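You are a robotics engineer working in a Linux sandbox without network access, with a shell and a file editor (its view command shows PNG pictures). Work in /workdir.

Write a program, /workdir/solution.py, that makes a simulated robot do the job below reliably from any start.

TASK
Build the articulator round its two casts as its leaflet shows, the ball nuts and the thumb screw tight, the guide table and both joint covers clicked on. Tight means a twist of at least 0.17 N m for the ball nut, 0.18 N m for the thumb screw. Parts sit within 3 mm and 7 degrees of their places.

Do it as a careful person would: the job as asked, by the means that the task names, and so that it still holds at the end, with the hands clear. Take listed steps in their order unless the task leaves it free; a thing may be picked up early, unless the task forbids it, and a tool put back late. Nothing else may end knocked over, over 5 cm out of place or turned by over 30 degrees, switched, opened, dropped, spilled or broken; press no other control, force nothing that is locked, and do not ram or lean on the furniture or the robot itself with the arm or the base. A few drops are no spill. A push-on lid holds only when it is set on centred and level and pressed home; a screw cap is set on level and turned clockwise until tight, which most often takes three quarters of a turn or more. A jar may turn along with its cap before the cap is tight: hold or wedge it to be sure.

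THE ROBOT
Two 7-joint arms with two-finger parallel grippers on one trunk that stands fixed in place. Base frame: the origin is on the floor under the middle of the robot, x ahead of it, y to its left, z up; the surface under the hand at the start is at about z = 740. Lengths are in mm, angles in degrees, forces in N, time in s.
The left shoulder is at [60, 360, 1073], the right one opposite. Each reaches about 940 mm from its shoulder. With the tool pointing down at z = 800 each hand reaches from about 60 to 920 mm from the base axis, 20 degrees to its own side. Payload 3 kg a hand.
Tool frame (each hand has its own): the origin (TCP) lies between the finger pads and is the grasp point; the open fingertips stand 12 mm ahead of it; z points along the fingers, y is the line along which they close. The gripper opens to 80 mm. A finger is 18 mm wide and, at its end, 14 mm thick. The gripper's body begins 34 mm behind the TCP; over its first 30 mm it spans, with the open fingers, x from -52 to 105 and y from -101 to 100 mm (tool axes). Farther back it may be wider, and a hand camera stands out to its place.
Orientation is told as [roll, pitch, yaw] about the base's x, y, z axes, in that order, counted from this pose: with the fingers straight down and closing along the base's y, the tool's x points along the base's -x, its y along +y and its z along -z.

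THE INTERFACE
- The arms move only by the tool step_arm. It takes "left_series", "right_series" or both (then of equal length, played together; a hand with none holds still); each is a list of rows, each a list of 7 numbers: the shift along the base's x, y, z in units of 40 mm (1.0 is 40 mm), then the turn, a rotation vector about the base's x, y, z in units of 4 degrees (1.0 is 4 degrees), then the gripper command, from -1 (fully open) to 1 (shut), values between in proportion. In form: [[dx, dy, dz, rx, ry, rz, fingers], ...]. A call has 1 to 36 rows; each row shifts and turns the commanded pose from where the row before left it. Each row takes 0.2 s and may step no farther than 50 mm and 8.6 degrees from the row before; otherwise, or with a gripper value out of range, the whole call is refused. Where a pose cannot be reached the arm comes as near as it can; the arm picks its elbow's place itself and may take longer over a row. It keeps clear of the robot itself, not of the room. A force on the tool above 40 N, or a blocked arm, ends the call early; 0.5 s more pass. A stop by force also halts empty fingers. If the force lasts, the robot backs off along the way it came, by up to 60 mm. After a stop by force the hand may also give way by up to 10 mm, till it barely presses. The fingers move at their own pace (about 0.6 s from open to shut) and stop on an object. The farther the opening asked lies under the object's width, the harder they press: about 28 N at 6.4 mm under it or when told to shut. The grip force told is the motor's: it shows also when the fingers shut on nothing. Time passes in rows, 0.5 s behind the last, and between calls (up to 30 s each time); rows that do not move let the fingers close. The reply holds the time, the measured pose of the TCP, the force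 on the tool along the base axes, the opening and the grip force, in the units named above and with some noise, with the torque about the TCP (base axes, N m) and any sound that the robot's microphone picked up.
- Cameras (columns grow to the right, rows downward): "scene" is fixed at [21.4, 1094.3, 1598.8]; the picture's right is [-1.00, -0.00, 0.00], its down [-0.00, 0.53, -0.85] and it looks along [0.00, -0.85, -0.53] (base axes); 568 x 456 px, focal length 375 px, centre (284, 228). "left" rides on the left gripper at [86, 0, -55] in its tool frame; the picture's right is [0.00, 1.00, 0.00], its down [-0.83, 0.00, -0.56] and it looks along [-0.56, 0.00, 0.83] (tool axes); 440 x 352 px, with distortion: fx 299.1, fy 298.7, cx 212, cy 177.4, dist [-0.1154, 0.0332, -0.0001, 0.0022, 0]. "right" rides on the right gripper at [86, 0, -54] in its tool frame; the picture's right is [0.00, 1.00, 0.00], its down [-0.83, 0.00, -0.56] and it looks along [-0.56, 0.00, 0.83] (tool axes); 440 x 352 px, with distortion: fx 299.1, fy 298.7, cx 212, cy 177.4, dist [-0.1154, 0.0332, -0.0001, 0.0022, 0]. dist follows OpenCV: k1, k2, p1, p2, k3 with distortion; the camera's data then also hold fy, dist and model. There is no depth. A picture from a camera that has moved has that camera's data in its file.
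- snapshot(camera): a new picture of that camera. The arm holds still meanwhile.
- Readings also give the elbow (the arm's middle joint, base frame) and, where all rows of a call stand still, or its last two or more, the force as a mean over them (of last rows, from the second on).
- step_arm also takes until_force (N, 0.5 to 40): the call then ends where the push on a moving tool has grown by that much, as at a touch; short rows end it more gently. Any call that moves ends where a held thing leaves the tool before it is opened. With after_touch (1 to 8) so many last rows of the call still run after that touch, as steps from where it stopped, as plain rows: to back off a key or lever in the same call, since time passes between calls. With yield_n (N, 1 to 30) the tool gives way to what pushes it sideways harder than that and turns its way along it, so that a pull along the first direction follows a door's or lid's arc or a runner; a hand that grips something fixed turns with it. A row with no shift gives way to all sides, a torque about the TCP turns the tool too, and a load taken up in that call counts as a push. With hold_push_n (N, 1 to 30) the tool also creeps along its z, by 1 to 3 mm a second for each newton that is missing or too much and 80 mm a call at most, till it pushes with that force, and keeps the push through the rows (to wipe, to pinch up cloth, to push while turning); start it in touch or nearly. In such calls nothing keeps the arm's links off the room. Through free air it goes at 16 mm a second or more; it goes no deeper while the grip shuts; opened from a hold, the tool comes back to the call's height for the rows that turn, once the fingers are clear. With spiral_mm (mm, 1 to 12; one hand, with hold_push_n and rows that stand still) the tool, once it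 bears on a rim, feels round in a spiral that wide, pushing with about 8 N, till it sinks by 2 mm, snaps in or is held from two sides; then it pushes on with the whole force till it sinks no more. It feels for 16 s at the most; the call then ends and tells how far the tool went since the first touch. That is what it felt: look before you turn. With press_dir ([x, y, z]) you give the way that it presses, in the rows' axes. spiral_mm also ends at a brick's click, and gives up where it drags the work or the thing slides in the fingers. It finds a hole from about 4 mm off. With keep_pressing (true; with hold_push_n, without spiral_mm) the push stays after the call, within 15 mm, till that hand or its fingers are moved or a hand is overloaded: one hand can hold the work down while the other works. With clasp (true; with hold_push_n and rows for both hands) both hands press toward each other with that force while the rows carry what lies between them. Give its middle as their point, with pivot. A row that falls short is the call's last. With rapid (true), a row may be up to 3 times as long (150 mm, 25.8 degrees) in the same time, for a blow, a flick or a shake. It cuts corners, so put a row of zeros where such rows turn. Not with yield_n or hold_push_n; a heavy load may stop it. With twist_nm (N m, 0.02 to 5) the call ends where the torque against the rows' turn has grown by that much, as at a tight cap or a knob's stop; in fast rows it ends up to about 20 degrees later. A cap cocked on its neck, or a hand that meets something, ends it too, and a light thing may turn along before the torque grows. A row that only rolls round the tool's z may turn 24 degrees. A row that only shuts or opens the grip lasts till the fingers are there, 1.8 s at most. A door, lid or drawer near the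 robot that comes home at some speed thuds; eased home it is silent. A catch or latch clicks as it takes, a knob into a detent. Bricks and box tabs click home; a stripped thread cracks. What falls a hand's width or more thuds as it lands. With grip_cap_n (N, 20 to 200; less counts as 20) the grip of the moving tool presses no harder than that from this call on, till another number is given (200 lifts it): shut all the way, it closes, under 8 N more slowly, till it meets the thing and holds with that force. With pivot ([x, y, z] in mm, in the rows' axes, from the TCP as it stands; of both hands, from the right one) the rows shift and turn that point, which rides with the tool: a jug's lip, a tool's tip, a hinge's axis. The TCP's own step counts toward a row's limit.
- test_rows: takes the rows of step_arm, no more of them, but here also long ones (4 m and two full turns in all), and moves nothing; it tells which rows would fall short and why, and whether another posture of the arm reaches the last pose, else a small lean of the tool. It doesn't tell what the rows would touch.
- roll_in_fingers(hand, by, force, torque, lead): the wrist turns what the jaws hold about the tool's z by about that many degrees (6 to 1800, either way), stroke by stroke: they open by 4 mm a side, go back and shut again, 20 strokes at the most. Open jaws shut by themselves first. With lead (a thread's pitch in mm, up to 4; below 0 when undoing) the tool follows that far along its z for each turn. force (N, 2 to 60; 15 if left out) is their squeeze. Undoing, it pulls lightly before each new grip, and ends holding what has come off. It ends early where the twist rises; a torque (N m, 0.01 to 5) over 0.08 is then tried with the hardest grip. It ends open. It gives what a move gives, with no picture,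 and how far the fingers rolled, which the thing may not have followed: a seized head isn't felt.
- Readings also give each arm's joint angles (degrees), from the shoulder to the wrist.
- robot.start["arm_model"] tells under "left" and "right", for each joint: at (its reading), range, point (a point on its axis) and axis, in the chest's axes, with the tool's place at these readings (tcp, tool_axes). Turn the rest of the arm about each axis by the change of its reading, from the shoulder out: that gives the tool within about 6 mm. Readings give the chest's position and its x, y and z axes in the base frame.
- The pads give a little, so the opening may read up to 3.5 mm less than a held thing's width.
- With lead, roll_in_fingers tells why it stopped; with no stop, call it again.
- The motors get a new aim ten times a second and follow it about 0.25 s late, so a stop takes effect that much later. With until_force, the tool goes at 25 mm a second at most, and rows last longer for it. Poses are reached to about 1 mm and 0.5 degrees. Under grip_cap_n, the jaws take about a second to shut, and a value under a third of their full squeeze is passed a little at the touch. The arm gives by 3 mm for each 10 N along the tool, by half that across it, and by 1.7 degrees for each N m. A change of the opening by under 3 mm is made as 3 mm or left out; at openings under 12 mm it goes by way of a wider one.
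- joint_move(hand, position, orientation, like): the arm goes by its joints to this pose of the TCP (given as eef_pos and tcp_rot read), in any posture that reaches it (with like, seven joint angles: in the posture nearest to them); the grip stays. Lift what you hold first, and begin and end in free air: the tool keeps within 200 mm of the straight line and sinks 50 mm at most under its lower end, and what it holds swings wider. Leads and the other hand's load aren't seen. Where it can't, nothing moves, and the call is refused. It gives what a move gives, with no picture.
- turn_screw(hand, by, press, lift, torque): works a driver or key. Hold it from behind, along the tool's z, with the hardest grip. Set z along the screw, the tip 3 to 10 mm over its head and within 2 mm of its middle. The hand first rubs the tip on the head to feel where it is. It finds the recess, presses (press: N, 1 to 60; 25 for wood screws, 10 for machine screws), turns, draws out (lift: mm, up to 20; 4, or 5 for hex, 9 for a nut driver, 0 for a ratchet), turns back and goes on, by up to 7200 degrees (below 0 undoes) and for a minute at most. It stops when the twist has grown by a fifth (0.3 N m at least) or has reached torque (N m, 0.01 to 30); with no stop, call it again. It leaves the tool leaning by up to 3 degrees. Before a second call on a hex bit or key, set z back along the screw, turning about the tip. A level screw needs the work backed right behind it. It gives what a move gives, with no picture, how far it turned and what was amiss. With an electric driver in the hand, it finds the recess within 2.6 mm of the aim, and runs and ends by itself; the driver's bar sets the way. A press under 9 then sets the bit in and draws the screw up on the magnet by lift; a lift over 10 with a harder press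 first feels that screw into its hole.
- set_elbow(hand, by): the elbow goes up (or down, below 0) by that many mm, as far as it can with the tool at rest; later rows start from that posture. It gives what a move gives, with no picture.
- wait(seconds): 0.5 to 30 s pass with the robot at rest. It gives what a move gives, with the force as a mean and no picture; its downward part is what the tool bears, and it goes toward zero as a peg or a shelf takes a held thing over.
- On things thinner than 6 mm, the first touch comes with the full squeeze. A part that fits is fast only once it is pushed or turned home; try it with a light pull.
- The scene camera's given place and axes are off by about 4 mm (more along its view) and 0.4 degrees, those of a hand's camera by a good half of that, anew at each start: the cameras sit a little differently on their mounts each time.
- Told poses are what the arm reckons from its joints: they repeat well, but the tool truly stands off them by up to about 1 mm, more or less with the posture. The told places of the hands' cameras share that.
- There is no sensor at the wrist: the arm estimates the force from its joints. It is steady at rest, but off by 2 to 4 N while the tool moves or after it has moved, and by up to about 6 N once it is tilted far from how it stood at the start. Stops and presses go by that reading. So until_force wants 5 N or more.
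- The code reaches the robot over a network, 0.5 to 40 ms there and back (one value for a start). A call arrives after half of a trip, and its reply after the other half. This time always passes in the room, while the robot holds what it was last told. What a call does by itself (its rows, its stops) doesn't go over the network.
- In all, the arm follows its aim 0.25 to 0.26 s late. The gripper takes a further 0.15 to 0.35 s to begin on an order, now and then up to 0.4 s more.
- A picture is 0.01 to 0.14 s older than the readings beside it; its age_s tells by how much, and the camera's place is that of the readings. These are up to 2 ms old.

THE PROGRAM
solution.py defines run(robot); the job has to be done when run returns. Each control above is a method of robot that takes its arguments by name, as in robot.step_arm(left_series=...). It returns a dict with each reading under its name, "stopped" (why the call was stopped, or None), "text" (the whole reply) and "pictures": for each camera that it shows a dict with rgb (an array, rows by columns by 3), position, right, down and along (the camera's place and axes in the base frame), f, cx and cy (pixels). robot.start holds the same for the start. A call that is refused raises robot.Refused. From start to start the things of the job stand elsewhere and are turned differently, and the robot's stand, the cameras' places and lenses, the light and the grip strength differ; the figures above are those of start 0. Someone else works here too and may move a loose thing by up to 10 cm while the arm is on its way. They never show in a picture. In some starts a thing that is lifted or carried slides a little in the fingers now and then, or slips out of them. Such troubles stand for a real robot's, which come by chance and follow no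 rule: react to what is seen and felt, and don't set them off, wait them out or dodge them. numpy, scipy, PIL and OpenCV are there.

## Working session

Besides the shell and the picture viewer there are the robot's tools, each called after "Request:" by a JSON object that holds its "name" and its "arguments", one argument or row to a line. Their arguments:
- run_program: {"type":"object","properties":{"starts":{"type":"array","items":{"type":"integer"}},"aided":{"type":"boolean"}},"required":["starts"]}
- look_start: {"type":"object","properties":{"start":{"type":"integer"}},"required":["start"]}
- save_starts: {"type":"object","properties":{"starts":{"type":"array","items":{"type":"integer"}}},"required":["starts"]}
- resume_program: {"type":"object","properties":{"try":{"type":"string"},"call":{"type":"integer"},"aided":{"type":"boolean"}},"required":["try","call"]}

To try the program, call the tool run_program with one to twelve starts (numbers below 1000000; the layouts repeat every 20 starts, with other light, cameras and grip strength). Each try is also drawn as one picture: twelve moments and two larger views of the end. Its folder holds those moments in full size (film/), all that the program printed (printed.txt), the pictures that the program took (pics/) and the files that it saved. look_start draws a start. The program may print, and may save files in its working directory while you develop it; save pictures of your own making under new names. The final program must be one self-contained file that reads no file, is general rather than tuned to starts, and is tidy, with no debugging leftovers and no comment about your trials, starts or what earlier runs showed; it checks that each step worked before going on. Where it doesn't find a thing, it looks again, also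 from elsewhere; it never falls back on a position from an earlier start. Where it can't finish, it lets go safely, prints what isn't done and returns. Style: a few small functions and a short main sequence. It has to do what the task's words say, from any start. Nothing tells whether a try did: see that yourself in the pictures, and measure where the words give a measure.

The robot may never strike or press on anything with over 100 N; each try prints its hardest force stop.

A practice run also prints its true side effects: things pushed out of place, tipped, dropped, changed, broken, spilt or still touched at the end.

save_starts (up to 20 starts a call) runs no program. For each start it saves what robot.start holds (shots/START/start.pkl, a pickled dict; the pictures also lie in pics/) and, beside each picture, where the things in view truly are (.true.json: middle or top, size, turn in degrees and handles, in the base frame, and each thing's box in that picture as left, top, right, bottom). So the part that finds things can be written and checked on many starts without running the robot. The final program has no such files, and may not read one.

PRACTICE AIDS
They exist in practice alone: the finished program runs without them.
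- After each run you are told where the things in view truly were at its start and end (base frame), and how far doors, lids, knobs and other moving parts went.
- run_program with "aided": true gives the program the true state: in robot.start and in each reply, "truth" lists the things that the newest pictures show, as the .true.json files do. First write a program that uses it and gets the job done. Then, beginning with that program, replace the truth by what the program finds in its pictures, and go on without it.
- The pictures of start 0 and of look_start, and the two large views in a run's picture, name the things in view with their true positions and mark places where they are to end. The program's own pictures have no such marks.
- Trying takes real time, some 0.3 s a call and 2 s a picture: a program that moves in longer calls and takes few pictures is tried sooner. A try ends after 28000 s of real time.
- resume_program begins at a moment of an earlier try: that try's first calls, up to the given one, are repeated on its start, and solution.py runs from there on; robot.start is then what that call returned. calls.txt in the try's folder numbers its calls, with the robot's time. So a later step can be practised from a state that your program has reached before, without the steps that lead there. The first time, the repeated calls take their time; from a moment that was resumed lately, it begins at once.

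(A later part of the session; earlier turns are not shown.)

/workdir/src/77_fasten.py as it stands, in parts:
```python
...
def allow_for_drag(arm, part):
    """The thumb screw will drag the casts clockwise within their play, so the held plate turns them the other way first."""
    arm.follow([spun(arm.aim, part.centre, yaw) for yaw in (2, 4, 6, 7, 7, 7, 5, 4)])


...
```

```bash
cd /workdir && cat src/20_parts.py src/25_kinds.py
```

```text
# ---------------------------------------------------------------- the parts' shapes
# A part's axes are those it has when built in: z up from its underside, y toward the posts.

POSTS = [(-55, 60), (55, 60)]
FRONT_HOLE = (0, -72)
FRAME_PEGS = [(0, -16), (0, 16)]
CAST_PEGS = [(-14, 0), (14, 0)]
CAST_BASE = mirrored([(1, -30.5), (19.7, -24.8), (29, -8.4), (34.3, 20.2), (29.9, 28.8)])
WAX_OUTER = np.array([(0, -27.2), (7, -26.2), (14, -23.4), (22.1, -17), (26.5, -10), (29.2, -2), (33.2, 10), (35.3, 25.7)])
WAX_INNER = np.array([(0, -13.9), (3.5, -13.6), (7, -12.7), (10, -9.5), (12.1, -5), (14.2, 1), (16.1, 12), (18.8, 27.3)])


def drilled(shape, radius, z, centres, weight=2):
    for centre in centres:
        shape.ring(radius, z, centre, weight)
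    return shape


def pegged(shape, z):
    for centre in CAST_PEGS:
        shape.cylinder(4.3, z, z + 5.4, centre, (0.4, 1, 1), tip=2.85)
    return shape


def toothed(shape, low, high):
    arch = mirrored([(0, -22), (11, -19), (20, -8), (27, 21)])
    for pair in (0, 1, 2, 4, 5, 6):
        shape.prism(np.r_[circle(4.5, arch[pair], 6), circle(4.5, arch[pair + 1], 6)], low, high, (0, 0))
    return shape


def lower_frame_shape():
    nose = mirrored([(11, -89.7), (17.2, -88), (21.8, -82), (36, -19.5), (36, 50)])
    shape = Shape(2).prism(rounded_bar(69, 44.8, 75, 5.2), 0, 16.4).prism(nose, 0, 16.4).welded()
    for post, peg in zip(POSTS, FRAME_PEGS):
        shape.cylinder(2.8, 16.4, 102, post, (0, 0.7, 0.5)).cylinder(2.8, 16.4, 21.7, peg, (0.3, 0.3, 0.3), tip=2.5)
    return drilled(shape, 4.4, 16.4, [FRONT_HOLE])


def upper_frame_shape():
    nose = mirrored([(7, -87.5), (14.5, -84), (17.7, -76), (22.2, 50)])
    shape = Shape(2).prism(rounded_bar(69, 45.8, 73.8, 5.3), 0, 9.7).prism(nose, 0, 9.7).welded()
    return drilled(drilled(shape, 4.4, 9.7, [FRONT_HOLE, (0, 0)]), 6.4, 9.7, POSTS)


def crossbar_shape():
    return drilled(Shape(2).prism(rounded_bar(67.1, -11.1, 11.1, 7.4), 0, 9.8), 3.9, 9.8, [(-55, 0), (55, 0)])


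def lower_plate_shape():
    return pegged(drilled(Shape().cylinder(28.7, 0, 8.6), 3.2, 8.6, FRAME_PEGS), 8.6)


def upper_plate_shape():
    return drilled(Shape().cylinder(28.7, 0, 8.6), 4.6, 8.6, CAST_PEGS + [(0, 0)])


def lower_cast_shape():
    return toothed(Shape().cylinder(27.4, 0, 11, weights=(1, 0.5, 0)).prism(CAST_BASE, 11, 22.4, (1, 0.6)), 22, 33.5)


def upper_cast_shape():
    shape = Shape().cylinder(27.7, 23.9, 32.3, weights=(0.4, 0.4, 0.4)).prism(CAST_BASE, 10.9, 22.6, (0.4, 1))
    return toothed(pegged(shape, 32.3), 0.5, 11)


def wax_shape():
    shape = Shape()
    for side in ((1, 1), (-1, 1)):
        outer, inner = WAX_OUTER * side, WAX_INNER * side
        for path, z in itertools.product((outer, inner), (0, 8.7)):
            shape.edge(at_height(path, z))
        shape.edge(at_height([outer[-1], inner[-1]], 5.6))
        for k in range(len(outer) - 1):
            shape.prism(np.r_[outer[k:k + 2], inner[k:k + 2]], 0, 8.7, (0, 0))
    return shape


def guide_shape():
    return Shape().cylinder(14.9, 9.5, 18.6).cylinder(3.7, 0, 9.5, weights=(0.5, 0.5, 0.5))


def pillar_shape():
    return Shape().cylinder(8.5, 0, 65.7).ring(4.1, 65.7, weight=0.5)


def nut_shape():
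    return Shape().cylinder(12.4, 0, 10.6).ball(5.5, 17.9)


def pin_shape():
    return Shape().cylinder(7.4, 105, 119.2).cylinder(2.9, 0, 105, weights=(0, 0.5, 0))


def pin_tip_shape():
    return Shape(0.5).cylinder(2.9, 3, 70, weights=(3, 0.3, 0))


def screw_shape():
    shape = Shape().cylinder(13.9, 25.2, 36).cylinder(7, 18, 25.2, weights=(0.3, 0.3, 0))
    return shape.cylinder(3, 0.9, 18, weights=(0.3, 1, 0.3))


def cover_shape():
    return Shape().cylinder(12, 0, 12.9).ring(7, 0)


def rack_shape():
    shape = Shape(2).prism(rounded_bar(66, -24, 24, 2), 0, 25.5)
    for x in (-50, 0, 50):
        shape.cylinder(3, 25.5, 46, (x, 0), (0, 0, 0))
    return shape


# ---------------------------------------------------------------- the kinds of things

BENCH = 740.0
# Colours as multiples of the bench's grey.
STEEL, WHITE, BLACK = (1.15, 1.15, 1.18), (1.42, 1.38, 1.34), (0.25, 0.25, 0.25)
RED, PINK, BLUE = (1.1, 0.36, 0.33), (1.11, 0.54, 0.6), (0.33, 0.54, 0.88)
YELLOW, MINT, TEAL = (1.19, 0.98, 0.48), (0.86, 1.02, 0.89), (0.34, 0.8, 0.78)
BRASS, WOOD, MAT = (0.91, 0.76, 0.45), (0.9, 0.7, 0.46), (0.29, 0.49, 0.41)


@dataclass(eq=False)
class Kind:
    name: str
    shape: Shape
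    colours: list
    period: int = 0         # the turn about z after which it is the same again; 0 if it is round
    holds: tuple = ()       # where to pinch it: x, y, z, the tool's yaw, how far back the TCP stays, the width
    entry: float = 8        # how far above its seat it begins to meet the other parts
    rests: tuple = ((0, 0),)  # the ways it can lie, the usual one first: its turn about x and its height above the bench
    squeeze: float = 200    # the hardest grip that it bears
    proud: float = 0        # how far above its seat it rests until it is screwed or clicked home
    play: float = 2.7       # how far from its seat it may seem to be when it sits there
    dark_below: bool = False  # whether its outline is much the same upside down, but its underside has a dark middle

    def apart(self, one, other):
        """How far the thing's middle shifts and by how many degrees it visibly turns between two poses."""
        change, middle = inv(one) @ other, self.shape.middle
        yaw = wrap(yaw_of(change), self.period) if self.period else 0
        return norm(carry(change, middle) - middle), np.hypot(tilt_of(change), yaw)


LOWER_FRAME = Kind('lower frame', lower_frame_shape(), [STEEL], 360)
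UPPER_FRAME = Kind('upper frame', upper_frame_shape(), [STEEL], 360,
                   [(0, 18, 5, 90, 8.5, 42), (0, 2, 5, 90, 8.5, 41), (0, 32, 5, 90, 8.5, 43)], 13)
CROSSBAR = Kind('crossbar', crossbar_shape(), [STEEL], 180, [(x, 0, 5, 0, 8.5, 22) for x in (24, -24, 30, -30, 0, 12, -12)], 20)
LOWER_PLATE = Kind('blue plate', lower_plate_shape(), [BLUE], 180, [(0, 0, 5, yaw, 8.5, 57.5) for yaw in range(0, 180, 15)])
UPPER_PLATE = Kind('red plate', upper_plate_shape(), [RED], 180, LOWER_PLATE.holds)
LOWER_CAST = Kind('lower cast', lower_cast_shape(), [YELLOW], 360, [(0, 5, 16, 90, 3, 66), (0, -0.8, 16, 0, 3, 59.5)])
UPPER_CAST = Kind('upper cast', upper_cast_shape(), [WHITE, MINT], 360,
                  [(0, 0, 28, yaw, 8.8, 55.5) for yaw in (0, 90, 10, -10, 20, -20)])
# The wax cracks if it is squeezed across its arch, so it is taken by its wall.
WAX_WALL = [(22.8, 4, 76), (20.7, -3, 72), (24.8, 12, 79), (18.3, -9.3, 61), (15.5, -13.6, 50), (11.5, -17, 36),
            (7.5, -19.2, 22), (3.5, -20.2, 10), (0, -20.5, 0)]
WAX = Kind('wax bite', wax_shape(), [PINK], 360,
           [(side * x, y, 5, side * yaw, 8, 16) for x, y, yaw in WAX_WALL for side in (1, -1)], squeeze=20)
GUIDE = Kind('guide table', guide_shape(), [WHITE], 0, [(0, 0, 14, 0, 8.5, 30)], 10,
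             [(0, 0), (0, 10), (40, 0), (93, 0), (180, 0)], proud=1.2, dark_below=True)
PILLAR = Kind('pillar', pillar_shape(), [BLACK], 0, [(0, 0, 58, 0, 6, 17), (0, 0, 20, 0, 5, 17)], 86,
              [(0, 26), (0, 0), (90, 0)])
NUT = Kind('ball nut', nut_shape(), [BRASS], 0, [(0, 0, 6, 0, 9, 25)], 10, [(0, 0), (90, 0), (127, 0)], proud=5.8)
PIN = Kind('incisal pin', pin_shape(), [RED], 0, [(0, 0, 111, 0, 3, 15), (0, 0, 70, 0, 8, 6)], 88, [(0, 4), (88, 0)], play=5)
SCREW = Kind('thumb screw', screw_shape(), [BLACK], 0, [(0, 0, 31, 0, 3, 28), (0, 0, 7, 0, 3, 6), (0, 0, 4, 0, 3, 6)], 18,
             list(itertools.product((180, 65, 93), (0, 10))), proud=6)
COVER = Kind('joint cover', cover_shape(), [TEAL], 0, [(0, 0, 7, 0, 7.5, 24)], 4,
             [(0, 0), (90, 0), (180, 0)], proud=1.3, dark_below=True)
RACK = Kind('pillar rack', rack_shape(), [WOOD], 180)
THREADED, CLICKED = (NUT, SCREW), (GUIDE, COVER)

# The leaflet's order, with each part's seat in the lower frame's axes.
LEAFLET = [(LOWER_PLATE, (0, 0, 17)), (GUIDE, (*FRONT_HOLE, 8)), (LOWER_CAST, (0, 0, 26)), (WAX, (0, -0.8, 57)),
           (UPPER_CAST, (0, 0, 62.4)), (UPPER_PLATE, (0, 0, 95.4)), *[(PILLAR, (*post, 17)) for post in POSTS],
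           (CROSSBAR, (0, 60, 83)), *[(NUT, (*post, 93)) for post in POSTS], (UPPER_FRAME, (0, 0, 104.4)),
           (PIN, (*FRONT_HOLE, 27)), (SCREW, (0, 0, 96.4)), *[(COVER, (*post, 115)) for post in POSTS]]
```

```bash
cd /workdir && sed -i 's/for yaw in (2, 4, 6, 7, 7, 7, 5, 4)\]/for yaw in (2, 4, 6, 7, 7, 7, 6, 5.5)]/' src/77_fasten.py && grep -n "6, 5.5" src/77_fasten.py && cat src/10_geometry.py src/30_vision.py
```

```text
130:    arm.follow([spun(arm.aim, part.centre, yaw) for yaw in (2, 4, 6, 7, 7, 7, 6, 5.5)])
import itertools
from dataclasses import dataclass, replace
from functools import cached_property, lru_cache
from operator import itemgetter

import cv2
import numpy as np
from scipy import ndimage
from scipy.spatial import ConvexHull, cKDTree
from scipy.spatial.transform import Rotation

UP = np.array([0.0, 0.0, 1.0])


# ---------------------------------------------------------------- geometry

def frame(axes=np.eye(3), origin=(0, 0, 0)):
    pose = np.eye(4)
    pose[:3, :3], pose[:3, 3] = axes, origin
    return pose


def shift(x=0.0, y=0.0, z=0.0):
    return frame(origin=(x, y, z))


def turn(axis, degrees):
    i, j = {'x': (1, 2), 'y': (2, 0), 'z': (0, 1)}[axis]
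    c, s = np.cos(np.radians(degrees)), np.sin(np.radians(degrees))
    pose = np.eye(4)
    pose[i, i], pose[i, j], pose[j, i], pose[j, j] = c, -s, s, c
    return pose


def inv(pose):
    return frame(pose[:3, :3].T, -pose[:3, :3].T @ pose[:3, 3])


def carry(pose, points):
    return np.asarray(points) @ pose[:3, :3].T + pose[:3, 3]


def norm(vectors):
    return np.linalg.norm(vectors, axis=-1)


def unit(vectors):
    return vectors / np.maximum(norm(vectors), 1e-9)[..., None]


def moved(pose, step):
    """The pose after a step: a shift and a rotation vector (radians) about its origin."""
    return frame(Rotation.from_rotvec(step[3:]).as_matrix() @ pose[:3, :3], pose[:3, 3] + step[:3])


def step_between(start, end):
    spin = Rotation.from_matrix(end[:3, :3] @ start[:3, :3].T).as_rotvec()
    return np.r_[end[:3, 3] - start[:3, 3], spin]


def apart(one, other):
    """Distance in mm and angle in degrees between two poses."""
    step = step_between(one, other)
    return norm(step[:3]), np.degrees(norm(step[3:]))


def wrap(degrees, period=360):
    return (degrees + period / 2) % period - period / 2


def tilt_of(pose):
    return np.degrees(np.arccos(np.clip(pose[2, 2], -1, 1)))


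def yaw_of(pose):
    return np.degrees(np.arctan2(pose[1, 0] - pose[0, 1], pose[0, 0] + pose[1, 1]))


def spun(pose, axis, degrees):
    """The pose turned about the upright through a point."""
    return shift(*axis) @ turn('z', degrees) @ inv(shift(*axis)) @ pose


def unspun(pose, like):
    """The pose of a round thing, turned about its own axis to be most like another."""
    return pose @ turn('z', yaw_of(inv(pose) @ like))


def raised(pose, height):
    return shift(z=max(height - pose[2, 3], 0)) @ pose


def at_height(outline, z):
    return np.c_[outline, np.full(len(outline), float(z))]


def circle(radius, centre=(0, 0), count=24):
    angles = np.arange(count) * 2 * np.pi / count
    return np.c_[np.cos(angles), np.sin(angles)] * radius + centre


def mirrored(half):
    """A closed outline from its right half, which runs from front to rear."""
    half = np.array(half, float)
    return np.r_[half, half[::-1] * (-1, 1)]


def rounded_bar(half_length, front, rear, radius):
    arc = circle(radius, count=12)
    return mirrored(np.r_[arc[[9, 10, 11, 0]] + (half_length - radius, front + radius),
                          arc[:4] + (half_length - radius, rear - radius)])


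def along(path, spacing):
    """Evenly spread points of a polyline, and its direction at each."""
    legs = np.diff(path, axis=0)
    ends = np.cumsum(norm(legs))
    count = max(int(ends[-1] / spacing), 2)
    runs = (np.arange(count) + 0.5) * ends[-1] / count
    leg = np.searchsorted(ends, runs)
    ways = unit(legs[leg])
    return path[leg + 1] - ways * (ends[leg] - runs)[:, None], ways


class Shape:
    """A rigid body as convex solids, with the edges by which a camera sees it."""

    def __init__(self, spacing=1.5):
        self.spacing = spacing
        self.solids, self.corners, self.balls = [], [], []
        self.edges = np.zeros((0, 7))   # point, direction, weight
        self.flanks = np.zeros((0, 5))  # point on a cylinder's axis, radius, weight

    def solid(self, corners):
        self.corners.append(np.array(corners, float))
        self.solids.append(np.unique(ConvexHull(corners).equations.round(5), axis=0))
        return self

    def box(self, xs, ys, zs):
        return self.solid(list(itertools.product(xs, ys, zs)))

    def edge(self, path, weight=1.0):
        if weight:
            points, ways = along(np.array(path, float), self.spacing)
            self.edges = np.r_[self.edges, np.c_[points, ways, np.full(len(ways), weight)]]
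        return self

    def loop(self, outline, z, weight=1.0):
        return self.edge(at_height(np.r_[outline, outline[:1]], z), weight)

    def prism(self, outline, low, high, weights=(0.5, 1.0)):
        self.loop(outline, low, weights[0]).loop(outline, high, weights[1])
        return self.solid(np.r_[at_height(outline, low), at_height(outline, high)])

    def ring(self, radius, z, centre=(0, 0), weight=1.0):
        return self.loop(circle(radius, centre, 120), z, weight)

    def cylinder(self, radius, low, high, centre=(0, 0), weights=(1.0, 1.0, 1.0), tip=None):
        """A cylinder or cone; the weights are those of its lower rim, flanks and upper rim."""
        tip = tip or radius
        self.ring(radius, low, centre, weights[0]).ring(tip, high, centre, weights[2])
        if weights[1]:
            axis, _ = along(np.array([(*centre, low), (*centre, high)], float), self.spacing)
            radii = np.interp(axis[:, 2], (low, high), (radius, tip))
            self.flanks = np.r_[self.flanks, np.c_[axis, radii, np.full(len(axis), weights[1])]]
        return self.solid(np.r_[at_height(circle(radius, centre), low), at_height(circle(tip, centre), high)])

    def ball(self, radius, z):
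        self.balls.append((radius, z))
        ways = np.array([w for w in itertools.product((-1, 0, 1), repeat=3) if any(w)], float)
        return self.solid(unit(ways) * radius + (0, 0, z))

    def join(self, other, offset):
        for corners in other.corners:
            self.solid(corners + offset)
        self.edges = np.r_[self.edges, other.edges + np.r_[offset, 0, 0, 0, 0]]
        self.flanks = np.r_[self.flanks, other.flanks + np.r_[offset, 0, 0]]
        return self

    def welded(self):
        """Drops the edges along which two of the solids join flush."""
        points, ways = self.edges[:, :3], self.edges[:, 3:6]
        outside = points + np.cross(ways, UP) * 0.7
        seam = (self.distance(outside) < 0.05) & (self.edges[:, 6] <= 1)
        self.edges = self.edges[~seam]
        return self

    @cached_property
    def bounds(self):
        corners = np.concatenate(self.corners)
        return np.array([corners.min(0), corners.max(0)])

    @cached_property
    def middle(self):
        return self.bounds.mean(0)

    @cached_property
    def radius(self):
        return norm(np.concatenate(self.corners) - self.middle).max()

    @cached_property
    def core(self):
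        """Points spread evenly through the body."""
        points = np.random.default_rng(0).uniform(*self.bounds, (8000, 3))
        return points[self.distance(points) < -1][:400]

    @cached_property
    def skin(self):
        """Points a few millimetres apart all over the body's surface."""
        step, points = 2.5 * self.spacing, list(self.corners)
        for corners in self.corners:
            for triangle in corners[ConvexHull(corners).simplices]:
                count = int(norm(triangle - np.roll(triangle, 1, 0)).max() / step) + 1
                i, j = np.triu_indices(count + 1)
                points.append(np.c_[i, j - i, count - j] @ triangle / count)
        points = np.concatenate(points)
        return points[np.unique(points // step, axis=0, return_index=True)[1]]

    def heights(self, pose):
        """The heights of the body's lowest and highest points."""
        heights = carry(pose, np.concatenate(self.corners))[:, 2]
        return heights.min(), heights.max()

    def distance(self, points):
        """A lower bound of the points' distances from the body; negative inside."""
        return np.min([(points @ planes[:, :3].T + planes[:, 3]).max(1) for planes in self.solids], axis=0)

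    def hides(self, points, eye):
        hidden = np.zeros(len(points), bool)
        for planes in self.solids:
            start = points @ planes[:, :3].T + planes[:, 3] + 0.25
            rate = (eye - points) @ planes[:, :3].T + 1e-9
            cross = -start / rate
            enter = np.where(rate < 0, cross, 0).max(1).clip(0)
            hidden |= enter < np.where(rate > 0, cross, 1).min(1)
        return hidden

    def contour(self, eye):
        """The edges and silhouette lines that show from a viewpoint."""
        view = eye[:2] - self.flanks[:, :2]
        spread = np.arccos(np.minimum(self.flanks[:, 3] / np.maximum(norm(view), 1e-6), 1))
        steep = norm(view) / np.maximum(norm(eye - self.flanks[:, :3]), 1e-6)
        lines = [self.edges]
        for side in (-1, 1):
            angle = np.arctan2(view[:, 1], view[:, 0]) + side * spread
            points = self.flanks[:, :3] + at_height(np.c_[np.cos(angle), np.sin(angle)], 0) * self.flanks[:, 3:4]
            lines.append(np.c_[points, np.tile(UP * side, (len(points), 1)), self.flanks[:, 4] * steep])
        for radius, z in self.balls:
            sight = unit(eye - (0, 0, z))
            across = unit(np.cross(sight, (0.6, 0.8, 0.01)))
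            spokes = circle(1) @ np.array([across, np.cross(sight, across)])
            lines.append(np.c_[spokes * radius + (0, 0, z), np.cross(sight, spokes), np.full(len(spokes), 0.5)])
        lines = np.concatenate(lines)
        return lines, ~self.hides(lines[:, :3], eye)


# ---------------------------------------------------------------- seeing

OPPONENT = np.array([[0.33, 0.34, 0.33], [0.9, -0.9, 0.0], [0.45, 0.45, -0.9]], np.float32)
ON_BENCH = (30, 30, 0.01, 0.01, 0.01, 30)  # how far a fit may go: mm along and degrees about x, y, z
IN_HAND = (10, 1, 10, 0.05, 20, 0.05)
IN_GROOVE = (0.1, 0.1, 10, 0.01, 0.01, 0.01)
LEANING = (0.01, 0.01, 0.01, 3, 3, 0.01)
FREE = (30, 30, 30, 30, 30, 30)


class Picture:
    """A hand camera's picture, white-balanced on the grey in it."""

    def __init__(self, data, tool, mount, fingers):
        self.data, self.tool, self.pose, self.fingers = data, tool, tool @ mount, fingers
        self.focal = np.array([data['f'], data.get('fy', data['f'])])
        self.centre = np.array([data['cx'], data['cy']])
        self.dist = np.array(data.get('dist', np.zeros(5)), float)
        rgb = np.asarray(data['rgb'], np.float32)
        self.size = np.array(rgb.shape[1::-1])
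        some = rgb[::4, ::4].reshape(-1, 3)
        grey = some[(np.ptp(some, axis=1) < 0.25 * some.max(1)) & (some.max(1) > 0.5 * np.percentile(some, 90))]
        self.rgb = cv2.GaussianBlur(rgb / np.median(grey if len(grey) > 50 else some + 1, axis=0), (0, 0), 0.6)

    def project(self, points):
        """The pixels of points, and which of them lie in the picture."""
        local = carry(inv(self.pose), points)
        depth = np.maximum(local[..., 2], 1)
        x, y = local[..., 0] / depth, local[..., 1] / depth
        r2 = np.minimum(x * x + y * y, 2)
        k1, k2, p1, p2, k3 = self.dist
        gain = 1 + r2 * (k1 + r2 * (k2 + r2 * k3))
        pixels = np.stack([x * gain + 2 * p1 * x * y + p2 * (r2 + 2 * x * x),
                           y * gain + 2 * p2 * x * y + p1 * (r2 + 2 * y * y)], -1) * self.focal + self.centre
        return pixels, (r2 < 2) & (depth > 1) & (pixels > 2).all(-1) & (pixels < self.size - 3).all(-1)

    def shows(self, points, others=()):
        """Which points are in the picture and not behind the fingers or other things."""
        eye = self.pose[:3, 3]
        seen = self.project(points)[1]
        for shape, pose in [(self.fingers, self.tool)] * bool(self.fingers) + list(others):
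            local, local_eye = carry(inv(pose), points), carry(inv(pose), eye)
            near = seen & (norm(np.cross(unit(local - local_eye), shape.middle - local_eye)) < shape.radius)
            if near.any():
                seen[near] = ~shape.hides(local[near], local_eye)
        return seen

    def mask(self, things=()):
        """A picture that is 0 where the fingers or the things are and 1 elsewhere."""
        mask = np.ones(self.rgb.shape[:2], np.uint8)
        for shape, pose in [(self.fingers, self.tool), *things]:
            for corners in shape.corners:
                pixels, inside = self.project(carry(pose, corners))
                if inside.any():
                    cv2.fillConvexPoly(mask, cv2.convexHull(pixels.round().astype(np.int32)), 0)
        return cv2.erode(mask, np.ones((7, 7), np.uint8))

    def contour(self, shape, pose, others=()):
        lines, open_ = shape.contour(carry(inv(pose), self.pose[:3, 3]))
        lines = lines[open_]
        return lines[self.shows(carry(pose, lines[:, :3]), others)]

    def contrasts(self, lines, pose, reach):
        """Edge contrast at half-pixel steps across the lines; also their pixels and normals."""
        points = carry(pose, lines[:, :3])
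        pixels = self.project(points)[0]
        ways = unit(self.project(points + 0.1 * lines[:, 3:6] @ pose[:3, :3].T)[0] - pixels)
        normals = ways[:, ::-1] * (1, -1)
        across = np.arange(-reach - 1, reach + 1.1, 0.5)
        grid = pixels[:, None] + across[:, None] * normals[:, None]
        profile = sum(sample(self.rgb, grid + k * ways[:, None]) for k in (-1, 0, 1)) @ OPPONENT.T / 3
        return norm(profile[:, 2:] - profile[:, :-2]), pixels, normals

    def match(self, lines, pose, reach):
        """For each point of the lines: the nearest strong edge's pixel, the normal, and a weight."""
        contrast, pixels, normals = self.contrasts(lines, pose, reach)
        before, middle, after = contrast[:, :-2], contrast[:, 1:-1], contrast[:, 2:]
        across = np.arange(-reach, reach + 0.1, 0.5)
        worth = np.where((middle >= before) & (middle > after), clarity(middle), 0)
        best = np.arange(len(lines)), (worth * np.exp(-(across / reach) ** 2)).argmax(1)
        bend = np.minimum((before - 2 * middle + after)[best], -1e-6)
        offset = across[best[1]] + np.clip(0.25 * (before - after)[best] / bend, -0.5, 0.5)
        return pixels + offset[:, None] * normals, normals, worth[best] * lines[:, 6]


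def sample(image, pixels):
    pixels = pixels.astype(np.float32)
    return cv2.remap(image, pixels[..., 0], pixels[..., 1], cv2.INTER_CUBIC, borderMode=cv2.BORDER_REPLICATE)


def clarity(contrast):
    return contrast ** 2 / (contrast ** 2 + 0.05 ** 2)


def edge_equations(picture, lines, pose, reach):
    """Weighted offsets of the seen edges from the lines, their rates of change with a shift, and the points."""
    found, normals, weights = picture.match(lines, pose, reach)
    points = carry(pose, lines[:, :3])
    pixels = picture.project(points + np.r_[np.zeros((1, 3)), 0.01 * np.eye(3)][:, None])[0]
    offsets = ((found - pixels[0]) * normals).sum(1)
    rates = ((pixels[1:] - pixels[0]) * normals).sum(2).T / 0.01
    weights = np.sqrt(weights) / (1 + (2.5 * offsets / reach) ** 2)
    return offsets * weights, rates * weights[:, None], points


def stiffness(freedom):
    return np.diag(1 / np.r_[freedom[:3], np.radians(freedom[3:])] ** 2)


def fit(shape, pose, pictures, freedom=ON_BENCH, others=(), pivot=None):
    """Moves a shape, along and about the axes of a pivot, until its contour lies on the pictures' edges."""
    start = pivot = shift(*pose[:3, 3]) if pivot is None else pivot
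    offset = inv(pivot) @ pose
    basis = np.kron(np.eye(2), pivot[:3, :3])
    prior = basis @ stiffness(freedom) @ basis.T
    for count, reach in enumerate((7, 4, 3, 2, 1.5, 1.5)):
        if count % 2 == 0:
            contours = [picture.contour(shape, pivot @ offset, others) for picture in pictures]
        left, right = prior.copy(), prior @ step_between(pivot, start)
        for picture, lines in zip(pictures, contours):
            if len(lines):
                offsets, rates, points = edge_equations(picture, lines, pivot @ offset, reach)
                rows = np.c_[rates, np.cross(points - pivot[:3, 3], rates)]
                left += rows.T @ rows
                right += rows.T @ offsets
        pivot = moved(pivot, np.linalg.solve(left, right))
    return pivot @ offset


def support(shape, pose, pictures, others=()):
    """The share of a shape's contour that lies on edges in the pictures."""
    found, total = 0.0, 10.0
    for picture in pictures:
        lines = picture.contour(shape, pose, others)
        if len(lines):
            pixels, _, weights = picture.match(lines, pose, 2)
            offsets = norm(pixels - picture.project(carry(pose, lines[:, :3]))[0])
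            slack = 0.8 + 80 / norm(picture.pose[:3, 3] - pose[:3, 3])
            found += weights @ np.exp(-(offsets / slack) ** 2)
            total += lines[:, 6].sum()
    return found / total


def best_fit(shape, guesses, pictures, freedom, others=(), pivot=None):
    """The support and the pose of the best of the fits from several guesses."""
    poses = [fit(shape, guess, pictures, freedom, others, pivot) for guess in guesses]
    return max(((support(shape, pose, pictures, others), pose) for pose in poses), key=itemgetter(0))


def swing(shape, pose, axis, picture, others):
    """By how many degrees a shape stands turned about an upright axis from a pose; 0 unless that shows clearly."""
    lines, yaws = picture.contour(shape, pose, others), np.arange(-20, 20.1, 0.5)
    if len(lines) < 10:
        return 0
    merits = [picture.match(lines, spun(pose, axis, yaw), 1)[2].sum() for yaw in yaws]
    merits = ndimage.gaussian_filter1d(merits, 1.5)
    return yaws[merits.argmax()] * (merits.max() > 1.3 * np.median(merits))
```

```bash
cd /workdir && cat src/35_search.py src/40_arm.py
```

```text
# ---------------------------------------------------------------- searching

CELL = 2.0
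DOUBTFUL, CREDIBLE, CERTAIN = 0.15, 0.22, 0.45


def likeness(rgb, colours):
    """From 0 to 1: how well pixels match one of the colours, in light or shade."""
    value = rgb.mean(-1).clip(0.02)
    hue = rgb / value[..., None]
    best = 0
    for colour in np.float32(colours):
        tint = colour / colour.mean()
        slack = 0.04 + 0.02 / colour.mean() + 0.2 * norm(tint - 1)
        shade = np.log(value / colour.mean()) / (0.3 + 0.05 / colour.mean() + 0.5 * norm(tint - 1))
        best = np.maximum(best, 1 / (1 + (((hue - tint) ** 2).sum(-1) / slack ** 2 + shade ** 2) ** 2))
    return best


def colour_share(colours, points, pictures, others):
    shares = [likeness(sample(picture.rgb, picture.project(points[None])[0])[0], colours)[picture.shows(points, others)]
              for picture in pictures]
    return sum(map(np.sum, shares)) / (sum(map(len, shares)) + 2)


def right_way_up(shape, pose, pictures, others):
    """From 0 to 1: how well the pictures agree that a thing is dark in the middle of its underside, and not of its top."""
    points, votes = carry(pose, np.r_[UP * shape.bounds[:, 2:], shape.core[:60]]), [True]
    for picture in pictures:
        values = sample(picture.rgb, picture.project(points[None])[0])[0].mean(1)
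        facing = unit(picture.pose[:3, 3] - points[:2]) @ pose[:3, 2] * (-1, 1) > 0.6
        agrees = (values[:2] < 0.6 * np.percentile(values, 75)) == (True, False)
        votes += list(agrees[facing & picture.shows(points[:2], others)])
    return np.mean(votes)


def credit(kind, pose, pictures, others=()):
    """How well the pictures bear out a thing: its edges show, and its colour fills it but not its surroundings."""
    shape = kind.shape
    filled = colour_share(kind.colours, carry(pose, shape.core[:60]), pictures, others)
    if likeness(np.ones(3), kind.colours) < 0.1:
        around = at_height(circle(shape.radius + 2), 0) + carry(pose, shape.middle)
        filled *= (1 - colour_share(kind.colours, around, pictures, others)) ** 2
    if kind.dark_below:
        filled *= right_way_up(shape, pose, pictures, others) ** 2
    return support(shape, pose, pictures, others) * np.sqrt(filled)


def refit(kind, pose, pictures, others):
    """Fits a thing, also from guesses shifted and turned around its pose, since its outline may partly match at a wrong one."""
    def best(guesses):
        return best_fit(kind.shape, guesses, pictures, ON_BENCH, others)
    plain_merit, plain = best([pose])
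    lengthwise = [pose @ shift(x) for x in (-8, 8) if kind.shape.radius > 65]
    pose = best([plain, *lengthwise, *(shift(*offset) @ pose for offset in circle(3, count=6))])[1]
    yaws = np.arange(-2, 3) * min(480 / kind.shape.radius, 15) if kind.period or abs(pose[2, 2]) < 0.99 else [0]
    merit, pose = best([spun(pose, carry(pose, kind.shape.middle), yaw) for yaw in yaws])
    return pose if merit > 1.08 * plain_merit else plain


def settle(shape, pose, pictures, others=(), floor=BENCH):
    """Fits a thing as it is thought to lie, unless the pictures clearly show it tipped or at another height."""
    flat_merit, flat = best_fit(shape, [pose], pictures, ON_BENCH, others)
    free_merit, free = best_fit(shape, [pose, shift(z=5) @ pose], pictures, FREE, others)
    alike = tilt_of(inv(flat) @ free) < 6 and -4 < (carry(free, shape.middle) - carry(flat, shape.middle))[2] < 2.5
    clear = len(pictures) > 1 and free_merit > 1.1 * flat_merit + 0.04 and shape.heights(free)[0] > floor - 3
    return free if clear and not alike else flat


def overlaps(shape, pose, things):
    points = carry(pose, shape.core[:100])
    return any(np.mean(other.distance(carry(inv(place), points)) < 0) > 0.3 for other, place in things)


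def best_views(pictures, point, count=5):
    showing = [picture for picture in pictures if picture.shows(point[None])[0]]
    return sorted(showing, key=lambda picture: norm(picture.pose[:3, 3] - point))[:count]


def resting(shape, tilt, floor):
    pose = turn('x', tilt)
    return shift(z=BENCH + floor - shape.heights(pose)[0]) @ pose


def attitudes(kind, pose):
    """The ways in which a thing could lie where it is: turned or, if it is round, toppled."""
    if kind.period:
        return [pose @ turn('z', yaw) for yaw in range(0, kind.period, 8)]
    heart, floor = kind.shape.core.mean(0), kind.shape.heights(pose)[0] - BENCH
    guesses = [turn('z', yaw) @ resting(kind.shape, tilt, floor * (floor > 4))
               for tilt in sorted({tilt for tilt, _ in kind.rests}) for yaw in range(0, 360, 20 if tilt % 180 else 360)]
    if kind.dark_below:
        guesses.append(pose @ shift(*heart) @ turn('x', 180) @ shift(*-heart))
    return [shift(*(carry(pose, heart) - carry(guess, heart))[:2]) @ guess for guess in guesses]


def likeliest(kind, pose, pictures, others):
    """The credit and the pose of the most credible way in which a thing lies where it is."""
    rivals = [fit(kind.shape, guess, pictures, ON_BENCH, others) for guess in attitudes(kind, pose)]
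    pose = refit(kind, max(rivals, key=lambda rival: credit(kind, rival, pictures, others)), pictures, others)
    return credit(kind, pose, pictures, others), pose


def layers(lines, pose):
    """The lines of a thing, or of a tall one the few groups of them that lie at about the same height."""
    heights = carry(pose, lines[:, :3])[:, 2] - BENCH
    if heights.std() < 20:
        return [lines]
    groups = [lines[heights // 10 == band] for band in np.unique(heights // 10)]
    return sorted(groups, key=lambda group: group[:, 6].sum())[-3:]


def peaks(score, count):
    """The cells of a map's highest peaks."""
    score = score.copy()
    for _ in range(count):
        column, row = cv2.minMaxLoc(score)[3]
        cv2.circle(score, (column, row), 5, 0, -1)
        yield row, column


class Overview:
    """Pictures merged into maps of a part of the bench, as seen from above."""

    def __init__(self, pictures, low, high):
        self.pictures, self.levels = pictures, {}
        axes = [np.arange(a, b, CELL, np.float32) for a, b in zip(low, high)]
        self.grid = np.stack(np.meshgrid(*axes, indexing='ij'), -1)
        self.masks = [picture.mask() for picture in pictures]

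    def flatten(self, picture, image, height):
        """An image laid onto the level plane at a height, and where on that plane it shows anything."""
        coarse = cv2.resize(self.grid, None, fx=0.25, fy=0.25, interpolation=cv2.INTER_AREA)
        pixels, inside = picture.project(np.dstack([coarse, np.full(coarse.shape[:2], height)]))
        fine = cv2.resize(np.dstack([pixels, inside]).astype(np.float32), self.grid.shape[1::-1])
        flat = cv2.remap(image, fine[..., 0], fine[..., 1], cv2.INTER_LINEAR)
        return flat[..., :-1], flat[..., -1] * fine[..., 2] > 0.99

    def level(self, height):
        """The edges at a height, as vectors of their doubled direction, and the colours there."""
        if height not in self.levels:
            edges, colours, count = 0, 0, 0
            for picture, mask in zip(self.pictures, self.masks):
                rgb, seen = self.flatten(picture, np.dstack([cv2.GaussianBlur(picture.rgb, (0, 0), 0.7), mask]), height)
                slopes = np.gradient(cv2.transform(rgb, OPPONENT), axis=(0, 1))
                doubled = (slopes[0] + 1j * slopes[1]) ** 2 @ np.ones(3, np.complex64)
                edges += seen * doubled / (abs(doubled) + 0.04 ** 2)
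                colours += seen[..., None] * rgb
                count += seen.astype(np.float32)
            edges, colours = edges / (count + 0.3), colours / count.clip(1)[..., None]
            self.levels[height] = np.dstack([edges.real, edges.imag, colours]).astype(np.float16)
        return np.dsplit(self.levels[height].astype(np.float32), [2])

    def scores(self, kind, lines, poses):
        """Yields for each pose a map of how well some level lines of a thing and its colour match."""
        shape, weights = kind.shape, lines[:, 6]
        edges, colours = self.level(5 * round(np.average(carry(poses[0], lines[:, :3])[:, 2], weights=weights) / 5))
        maps = np.dstack([edges, likeness(colours, kind.colours)])
        half = int(shape.radius / CELL) + 3
        maps = np.pad(cv2.GaussianBlur(maps, (0, 0), 0.6), ((half, half), (half, half), (0, 0)))
        for pose in poses:
            doubled = -(lines[:, 3:6] @ pose[:2, :3].T @ (1, 1j)) ** 2 * weights
            pattern = np.zeros((2 * half + 1, 2 * half + 1, 3), np.float32)
            for spots, values in ((lines[:, :3], np.c_[doubled.real, doubled.imag, 0 * weights]),
                                  (shape.core, (0, 0, 0.5 * weights.sum() / len(shape.core)))):
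                np.add.at(pattern, tuple((carry(pose, spots)[:, :2] / CELL + half).round().astype(int).T), values)
            yield cv2.matchTemplate(maps, pattern, cv2.TM_CCORR)

    def guesses(self, kind, rest, count):
        """The poses, turned and shifted from a resting pose, at which a thing fits the maps best."""
        shape = kind.shape
        rest = shift(*-carry(rest, shape.middle)[:2]) @ rest
        lines, open_ = shape.contour(carry(inv(rest), (0, 0, BENCH + 500)))
        period = (kind.period if abs(rest[2, 2]) > 0.99 else 360) or 1
        yaws = np.arange(0, period, min(300 / shape.radius, 12))
        poses = [turn('z', yaw) @ rest for yaw in yaws]
        scores = map(sum, zip(*(self.scores(kind, layer, poses) for layer in layers(lines[open_], rest))))
        matches = [(score[cell], self.grid[cell], yaw) for yaw, score in zip(yaws, scores) for cell in peaks(score, count)]
        found, near = [], max(shape.radius - 60, 10)
        for _, spot, yaw in sorted(matches, key=itemgetter(0), reverse=True):
            if all(norm(spot - other) > near or abs(wrap(yaw - turned, period)) >= 25 for other, turned in found[:count]):
                found.append((spot, yaw))
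        return [shift(*spot) @ turn('z', yaw) @ rest for spot, yaw in found[:count]]

    def find(self, kind, known, possible, enough):
        """The credit and the pose of the most credible thing of a kind that isn't one of the known things."""
        best = 0, None
        for tilt, floor in kind.rests:
            for guess in filter(possible, self.guesses(kind, resting(kind.shape, tilt, floor), 5)):
                views = best_views(self.pictures, carry(guess, kind.shape.middle))
                pose = settle(kind.shape, guess, views, known)
                if not overlaps(kind.shape, pose, known):
                    best = max(best, (credit(kind, pose, views, known), pose), key=itemgetter(0))
            if best[0] > enough:
                return best
        if kind.period and best[0] > DOUBTFUL:
            views = best_views(self.pictures, carry(best[1], kind.shape.middle))
            best = max(best, likeliest(kind, best[1], views, known), key=itemgetter(0))
        return best

    @cached_property
    def leaflet_foot(self):
        """For each column of the maps: the x at which the leaflets' warm white paper begins, or infinity."""
        colours = self.level(BENCH)[1]
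        value = colours.mean(-1).clip(0.02)
        warmth = (colours[..., 0] - colours[..., 2]) / value
        paper = (warmth > 0.035) & (warmth < 0.2) & (value > 0.85)
        paper = ndimage.binary_opening(ndimage.binary_closing(paper, np.ones((3, 9))), np.ones((2, 40)))
        foot = ndimage.median_filter(np.where(paper, self.grid[..., 0], np.inf).min(0), 31)
        return np.where(abs(foot - min(np.median(foot), 2000)) < 45, foot, np.inf)

    def leaflets(self):
        """Points all over the leaflets' faces, which lean away from the robot, and over their sides."""
        foot, there = at_height(np.c_[self.leaflet_foot, self.grid[0, :, 1]], BENCH), np.isfinite(self.leaflet_foot)
        ends = foot[there & ~ndimage.binary_erosion(there)]
        return np.concatenate([foot[there][::3] + (0.53 * z, 0, z) for z in range(0, 270, 6)]
                              + [ends + (x, 0, z) for z in range(0, 270, 6) for x in np.arange(0.53 * z, 190, 12)])

    def clutter(self, known):
        """Points that fill the low things on the bench other than the known ones: no picture sees the bench through them."""
        images = []
        for picture in self.pictures:
            value = picture.rgb.mean(-1)
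            bare = (value > 0.42) & (np.ptp(picture.rgb, axis=-1) < 0.2 * value) | (likeness(picture.rgb, [MAT]) > 0.2)
            images.append(np.dstack([bare, picture.mask(known)]))
        points, filled = [], True
        for height in BENCH + np.array([5, 12, 19, 26, 34]):
            flats = (self.flatten(picture, np.float32(image), height) for picture, image in zip(self.pictures, images))
            sights, bare_sights = sum(np.array([seen, bare[..., 0] * seen]) for bare, seen in flats)
            filled &= (sights > 0) & (bare_sights < 0.5)
            filled = ndimage.binary_opening(filled, np.ones((3, 3)))
            points.append(at_height(self.grid[::2, ::2][filled[::2, ::2]], height))
        return np.concatenate(points)


# ---------------------------------------------------------------- the arms

DOWN = frame(np.diag([-1.0, 1.0, -1.0]))
WIDE = 80.0
FINGERTIP, WRIST = 12.0, 207.0  # mm ahead of and behind the TCP
REACH = 710.0
LIMB_RADIUS = 65.0
EASY_POSTURE = [-45, -23, 0, 152, 0, 51, -45]


class Setback(Exception):
    """A step did not go as planned. It may name a thing that has to be looked for."""

    def __init__(self, reason, missing=None):
        super().__init__(reason)
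        self.missing = missing


class Replan(Setback):
    """Nothing is missing, but a thing lies otherwise than it seemed."""


@lru_cache(maxsize=None)
def finger_shape(opening):
    shape = Shape(3)
    for side in (-1, 1):
        shape.box((-10, 10), (side * (opening / 2 - 0.5), side * (opening / 2 + 15)), (-8, 11.5))
        shape.solid([(x, side * (opening / 2 + y), z) for x in (-12, 12) for y, z in ((6, -6), (17, -5), (14, -37), (28, -37))])
    return shape


@lru_cache(maxsize=None)
def hand_shape(opening):
    """Fingers, body, the box at its side, the camera, its stalk, and the wrist."""
    shape = Shape(3).join(finger_shape(opening), np.zeros(3))
    shape.solid([(side * x, y, z) for side in (-1, 1) for y in (-103, 103) for x, z in ((20, -34), (30, -100), (25, -130))])
    shape.box((-53, -20), (-20, 20), (-88, -43))
    shape.solid([(x, y, z) for y in (-15, 15) for x, z in ((73, -61), (97, -45), (114, -69), (90, -86))])
    shape.solid([(x, y, z) for y in (-6, 6) for x, z in ((25, -83), (25, -99), (85, -60), (85, -76))])
    return shape.prism(circle(47, count=12), -260, -98, (0, 0))


def pad_edges():
    """The dark finger pads' outline as the hand's camera sees it, with the gripper wide open."""
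    shape = Shape(1)
    for side in ((1, 1, 1), (1, -1, 1)):
        for line in ([(8.7, 48.5, 9.88), (8.7, 41.2, 9.7)], [(8.7, 49.46, 8.5), (8.7, 49.51, -2.8)],
                     [(7, 49.4, -4.36), (-7, 48.43, -5.35)], [(-8.7, 47.5, -5.45), (-8.7, 41.3, -5.26)]):
            shape.edge(np.array(line) * side)
    return shape


def lean_of(pose):
    """The rotation vector that takes a tool from pointing straight down to its direction."""
    axis = np.cross(-UP, pose[:3, 2])
    return unit(axis) * np.arctan2(norm(axis), -pose[2, 2])


def heading_of(pose):
    return yaw_of(moved(pose, np.r_[0, 0, 0, -lean_of(pose)]) @ DOWN)


def tool_pose(origin, heading, lean=(0, 0, 0)):
    return moved(turn('z', heading) @ DOWN, np.r_[origin, lean])


class Arm:
    def __init__(self, robot, side):
        self.robot, self.side, self.sign = robot, side, 1 if side == 'left' else -1
        self.reply, self.opening = robot.start, WIDE
        self.aim, self.goal, self.readings, self.troubles = self.pose, self.pose, 3, []
        self.other, self.held, self.grip, self.snaps, self.cramped = None, None, None, 0, False
        self.rest = tool_pose((330, 640 * self.sign, 1010), 0)
        self.shoulder = np.add(robot.start['chest position'], robot.start['arm_model'][side]['point'][0])
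        data = robot.start['pictures'][side]
        axes = Rotation.from_matrix(np.c_[data['right'], data['down'], data['along']]).as_matrix()
        self.mount = inv(self.pose) @ frame(axes, data['position'])

    def reading(self, name):
        return np.array(self.reply[f'{self.side}_{name}'])

    @property
    def pose(self):
        axes = Rotation.from_euler('xyz', self.reading('tcp_rot'), degrees=True).as_matrix()
        return frame(axes, self.reading('eef_pos')) @ DOWN

    @property
    def width(self):
        return float(self.reading('grip_width'))

    @property
    def parked(self):
        return apart(self.aim, self.rest)[0] < 20

    @property
    def windup(self):
        return abs(self.reading('joint angles')[2])

    def look(self):
        data = self.robot.snapshot(camera=self.side)['pictures'][self.side]
        return Picture(data, self.pose, self.mount, finger_shape(round(self.width)))

    def calibrate(self, pictures):
        """Finds how the camera sits on its mount from where the open finger pads show in the pictures' mean."""
        rgb = sum(np.float32(picture.data['rgb']) for picture in pictures) / len(pictures)
        mean, pads = Picture({**pictures[0].data, 'rgb': rgb}, np.eye(4), self.mount, None), pad_edges()
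        across = np.arange(-7, 7.1, 0.5)
        steps = np.array(list(itertools.product(across, across, range(-14, 15)))) @ self.mount[:3, :3].T
        slope = norm(np.stack(np.gradient(cv2.GaussianBlur(mean.rgb.mean(-1), (0, 0), 1)), -1))
        best = np.argmax([np.sqrt(sample(slope, mean.project(pads.edges[::2, :3] + some[:, None])[0]).clip(0)).sum(1)
                          for some in np.split(steps, len(across))])
        seen = fit(pads, shift(*steps[best]), [mean], (9, 9, 9, 0.01, 0.01, 1), pivot=frame(self.mount[:3, :3]))
        self.mount = inv(seen) @ self.mount
        for picture in pictures:
            picture.pose = picture.tool @ self.mount

    def wrist(self, pose):
        """The wrist's place, counted from the shoulder."""
        return pose[:3, 3] - WRIST * pose[:3, 2] - self.shoulder

    def stretch(self, pose):
        """How far the arm reaches out for a pose, or for the same pose lifted clear of the bench."""
        out = (self.wrist(pose) + np.outer((0, max(BENCH + 255 - pose[2, 3], 0)), UP)) @ pose[:3, :3]
        return np.hypot(out[:, 2], norm(out[:, :2]) - 88).max()

    def forearm(self, pose):
        """Roughly the forearm's direction."""
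        return 0.6 * self.wrist(pose) - UP * np.sqrt(max(326 ** 2 - (0.45 * self.stretch(pose)) ** 2, 0))

    def forearm_end(self, pose):
        """The middle of the joint that stands out beside the wrist."""
        axis = pose[:3, 2]
        return pose[:3, 3] - WRIST * axis + 88 * unit(np.cross(axis, np.cross(axis, self.forearm(pose))))

    def middle(self, pose):
        """The heading at which the wrist is in the middle of its range."""
        x, y, _ = Rotation.from_rotvec(-lean_of(pose)).apply(self.forearm(pose))
        return np.degrees(np.arctan2(y, x)) - 45 * self.sign

    def heading(self, pose):
        """The tool's heading, counted through the turns that the wrist allows."""
        middle = self.middle(pose)
        return middle + wrap(heading_of(pose) - middle)

    def strain(self, pose):
        """A cost that grows toward the arm's limits and where it has had trouble, and is infinite beyond the limits."""
        stretch, twist = self.stretch(pose), abs(wrap(heading_of(pose) - self.middle(pose)))
        fold = max(370 - norm(self.wrist(pose)[:2]), 0)
        if stretch > REACH or twist > 150 or fold > 60:
            return np.inf
        trouble = sum(1 + (np.vdot(pose[:3, :3], goal[:3, :3]) > 2.5) for goal in self.troubles if norm((pose - goal)[:2, 3]) < 25)
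        return 0.01 * max(stretch - 620, 0) + (twist / 150) ** 2 + 0.05 * fold + 2.5 * trouble

    def in_reach(self, pose):
        """The pose, drawn toward the shoulder as far as that is needed."""
        inward = unit((self.shoulder - pose[:3, 3])[:2])
        return shift(*inward * 1.1 * max(self.stretch(pose) - REACH, 0)) @ pose

    def line(self, start, end, stride=45.0):
        """The poses from start to end, a row apart and slowing down at both ends."""
        first, last = (np.r_[pose[:3, 3], self.heading(pose), lean_of(pose)] for pose in (start, end))
        change = last - first
        rows = max(norm(change[:3]) / stride, (abs(change[3]) + np.degrees(norm(change[4:]))) / 8.3)
        pace = np.r_[0.4, np.ones(int(rows)), 0.45, 0.15]
        states = first + np.outer(np.cumsum(pace) / pace.sum(), change)
        return [self.in_reach(tool_pose(state[:3], state[3], state[4:])) for state in states[:-1]] + [end]

    def follow(self, poses, **options):
        """Moves through the poses, one a row. Returns why it stopped early, or None."""
        for first in range(0, len(poses), 36):
            chunk = poses[first:first + 36]
            steps = [step_between(a, b) for a, b in zip([self.aim] + chunk, chunk)]
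            rows = [np.r_[step[:3] / 40, np.degrees(step[3:]) / 4, 1 - 2 * self.opening / WIDE].tolist() for step in steps]
            try:
                self.reply = self.robot.step_arm(**{f'{self.side}_series': rows}, **options)
            except self.robot.Refused as refusal:
                raise Setback(f'a move was refused ({refusal})') from refusal
            self.aim = chunk[-1]
            self.snaps += ('snap' in self.reply['text']) - ('pop' in self.reply['text'])
            short = 'out of reach' in self.reply['text']
            self.cramped |= short
            stopped = self.reply['stopped'] or short and 'a place was out of reach'
            if stopped or 'hold_push_n' in options:
                self.reckon(afresh=True)
                if stopped and 'asked' not in stopped and 'spiral_mm' not in options:
                    raise Setback(stopped)
                return stopped

    def reckon(self, afresh=False):
        """The commanded pose isn't told, so it is estimated as a running mean of the readings."""
        self.readings = 1 if afresh else min(self.readings + 1, 5)
        self.aim = moved(self.aim, step_between(self.aim, self.pose) / self.readings)

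    def move(self, *goals, stride=45.0, **options):
        """Moves in straight lines; down among the things on the bench slowly, so that an unforeseen touch stays gentle."""
        legs = [self.line(start, end, min(stride, 11) if end[2, 3] < min(start[2, 3] - 5, BENCH + 200) else stride)
                for start, end in zip((self.aim, *goals), goals)]
        self.goal = goals[-1]
        stopped = self.follow(sum(legs, []), **options)
        if not options:
            self.reckon()
        return stopped

    def unwind(self):
        """Brings a parked arm whose shoulder has wound itself up back into an easy posture."""
        try:
            self.reply = self.robot.joint_move(hand=self.side, position=self.rest[:3, 3].tolist(), orientation=[0, 0, 0],
                                               like=EASY_POSTURE)
        except self.robot.Refused as refusal:
            print(f'The {self.side} arm keeps its posture ({refusal}).')
        self.cramped = False
        self.reckon(afresh=True)

    def set_fingers(self, opening, force=200):
        self.opening = float(np.clip(opening, 0, WIDE))
        self.follow([self.aim], grip_cap_n=force)
        return self.width
```

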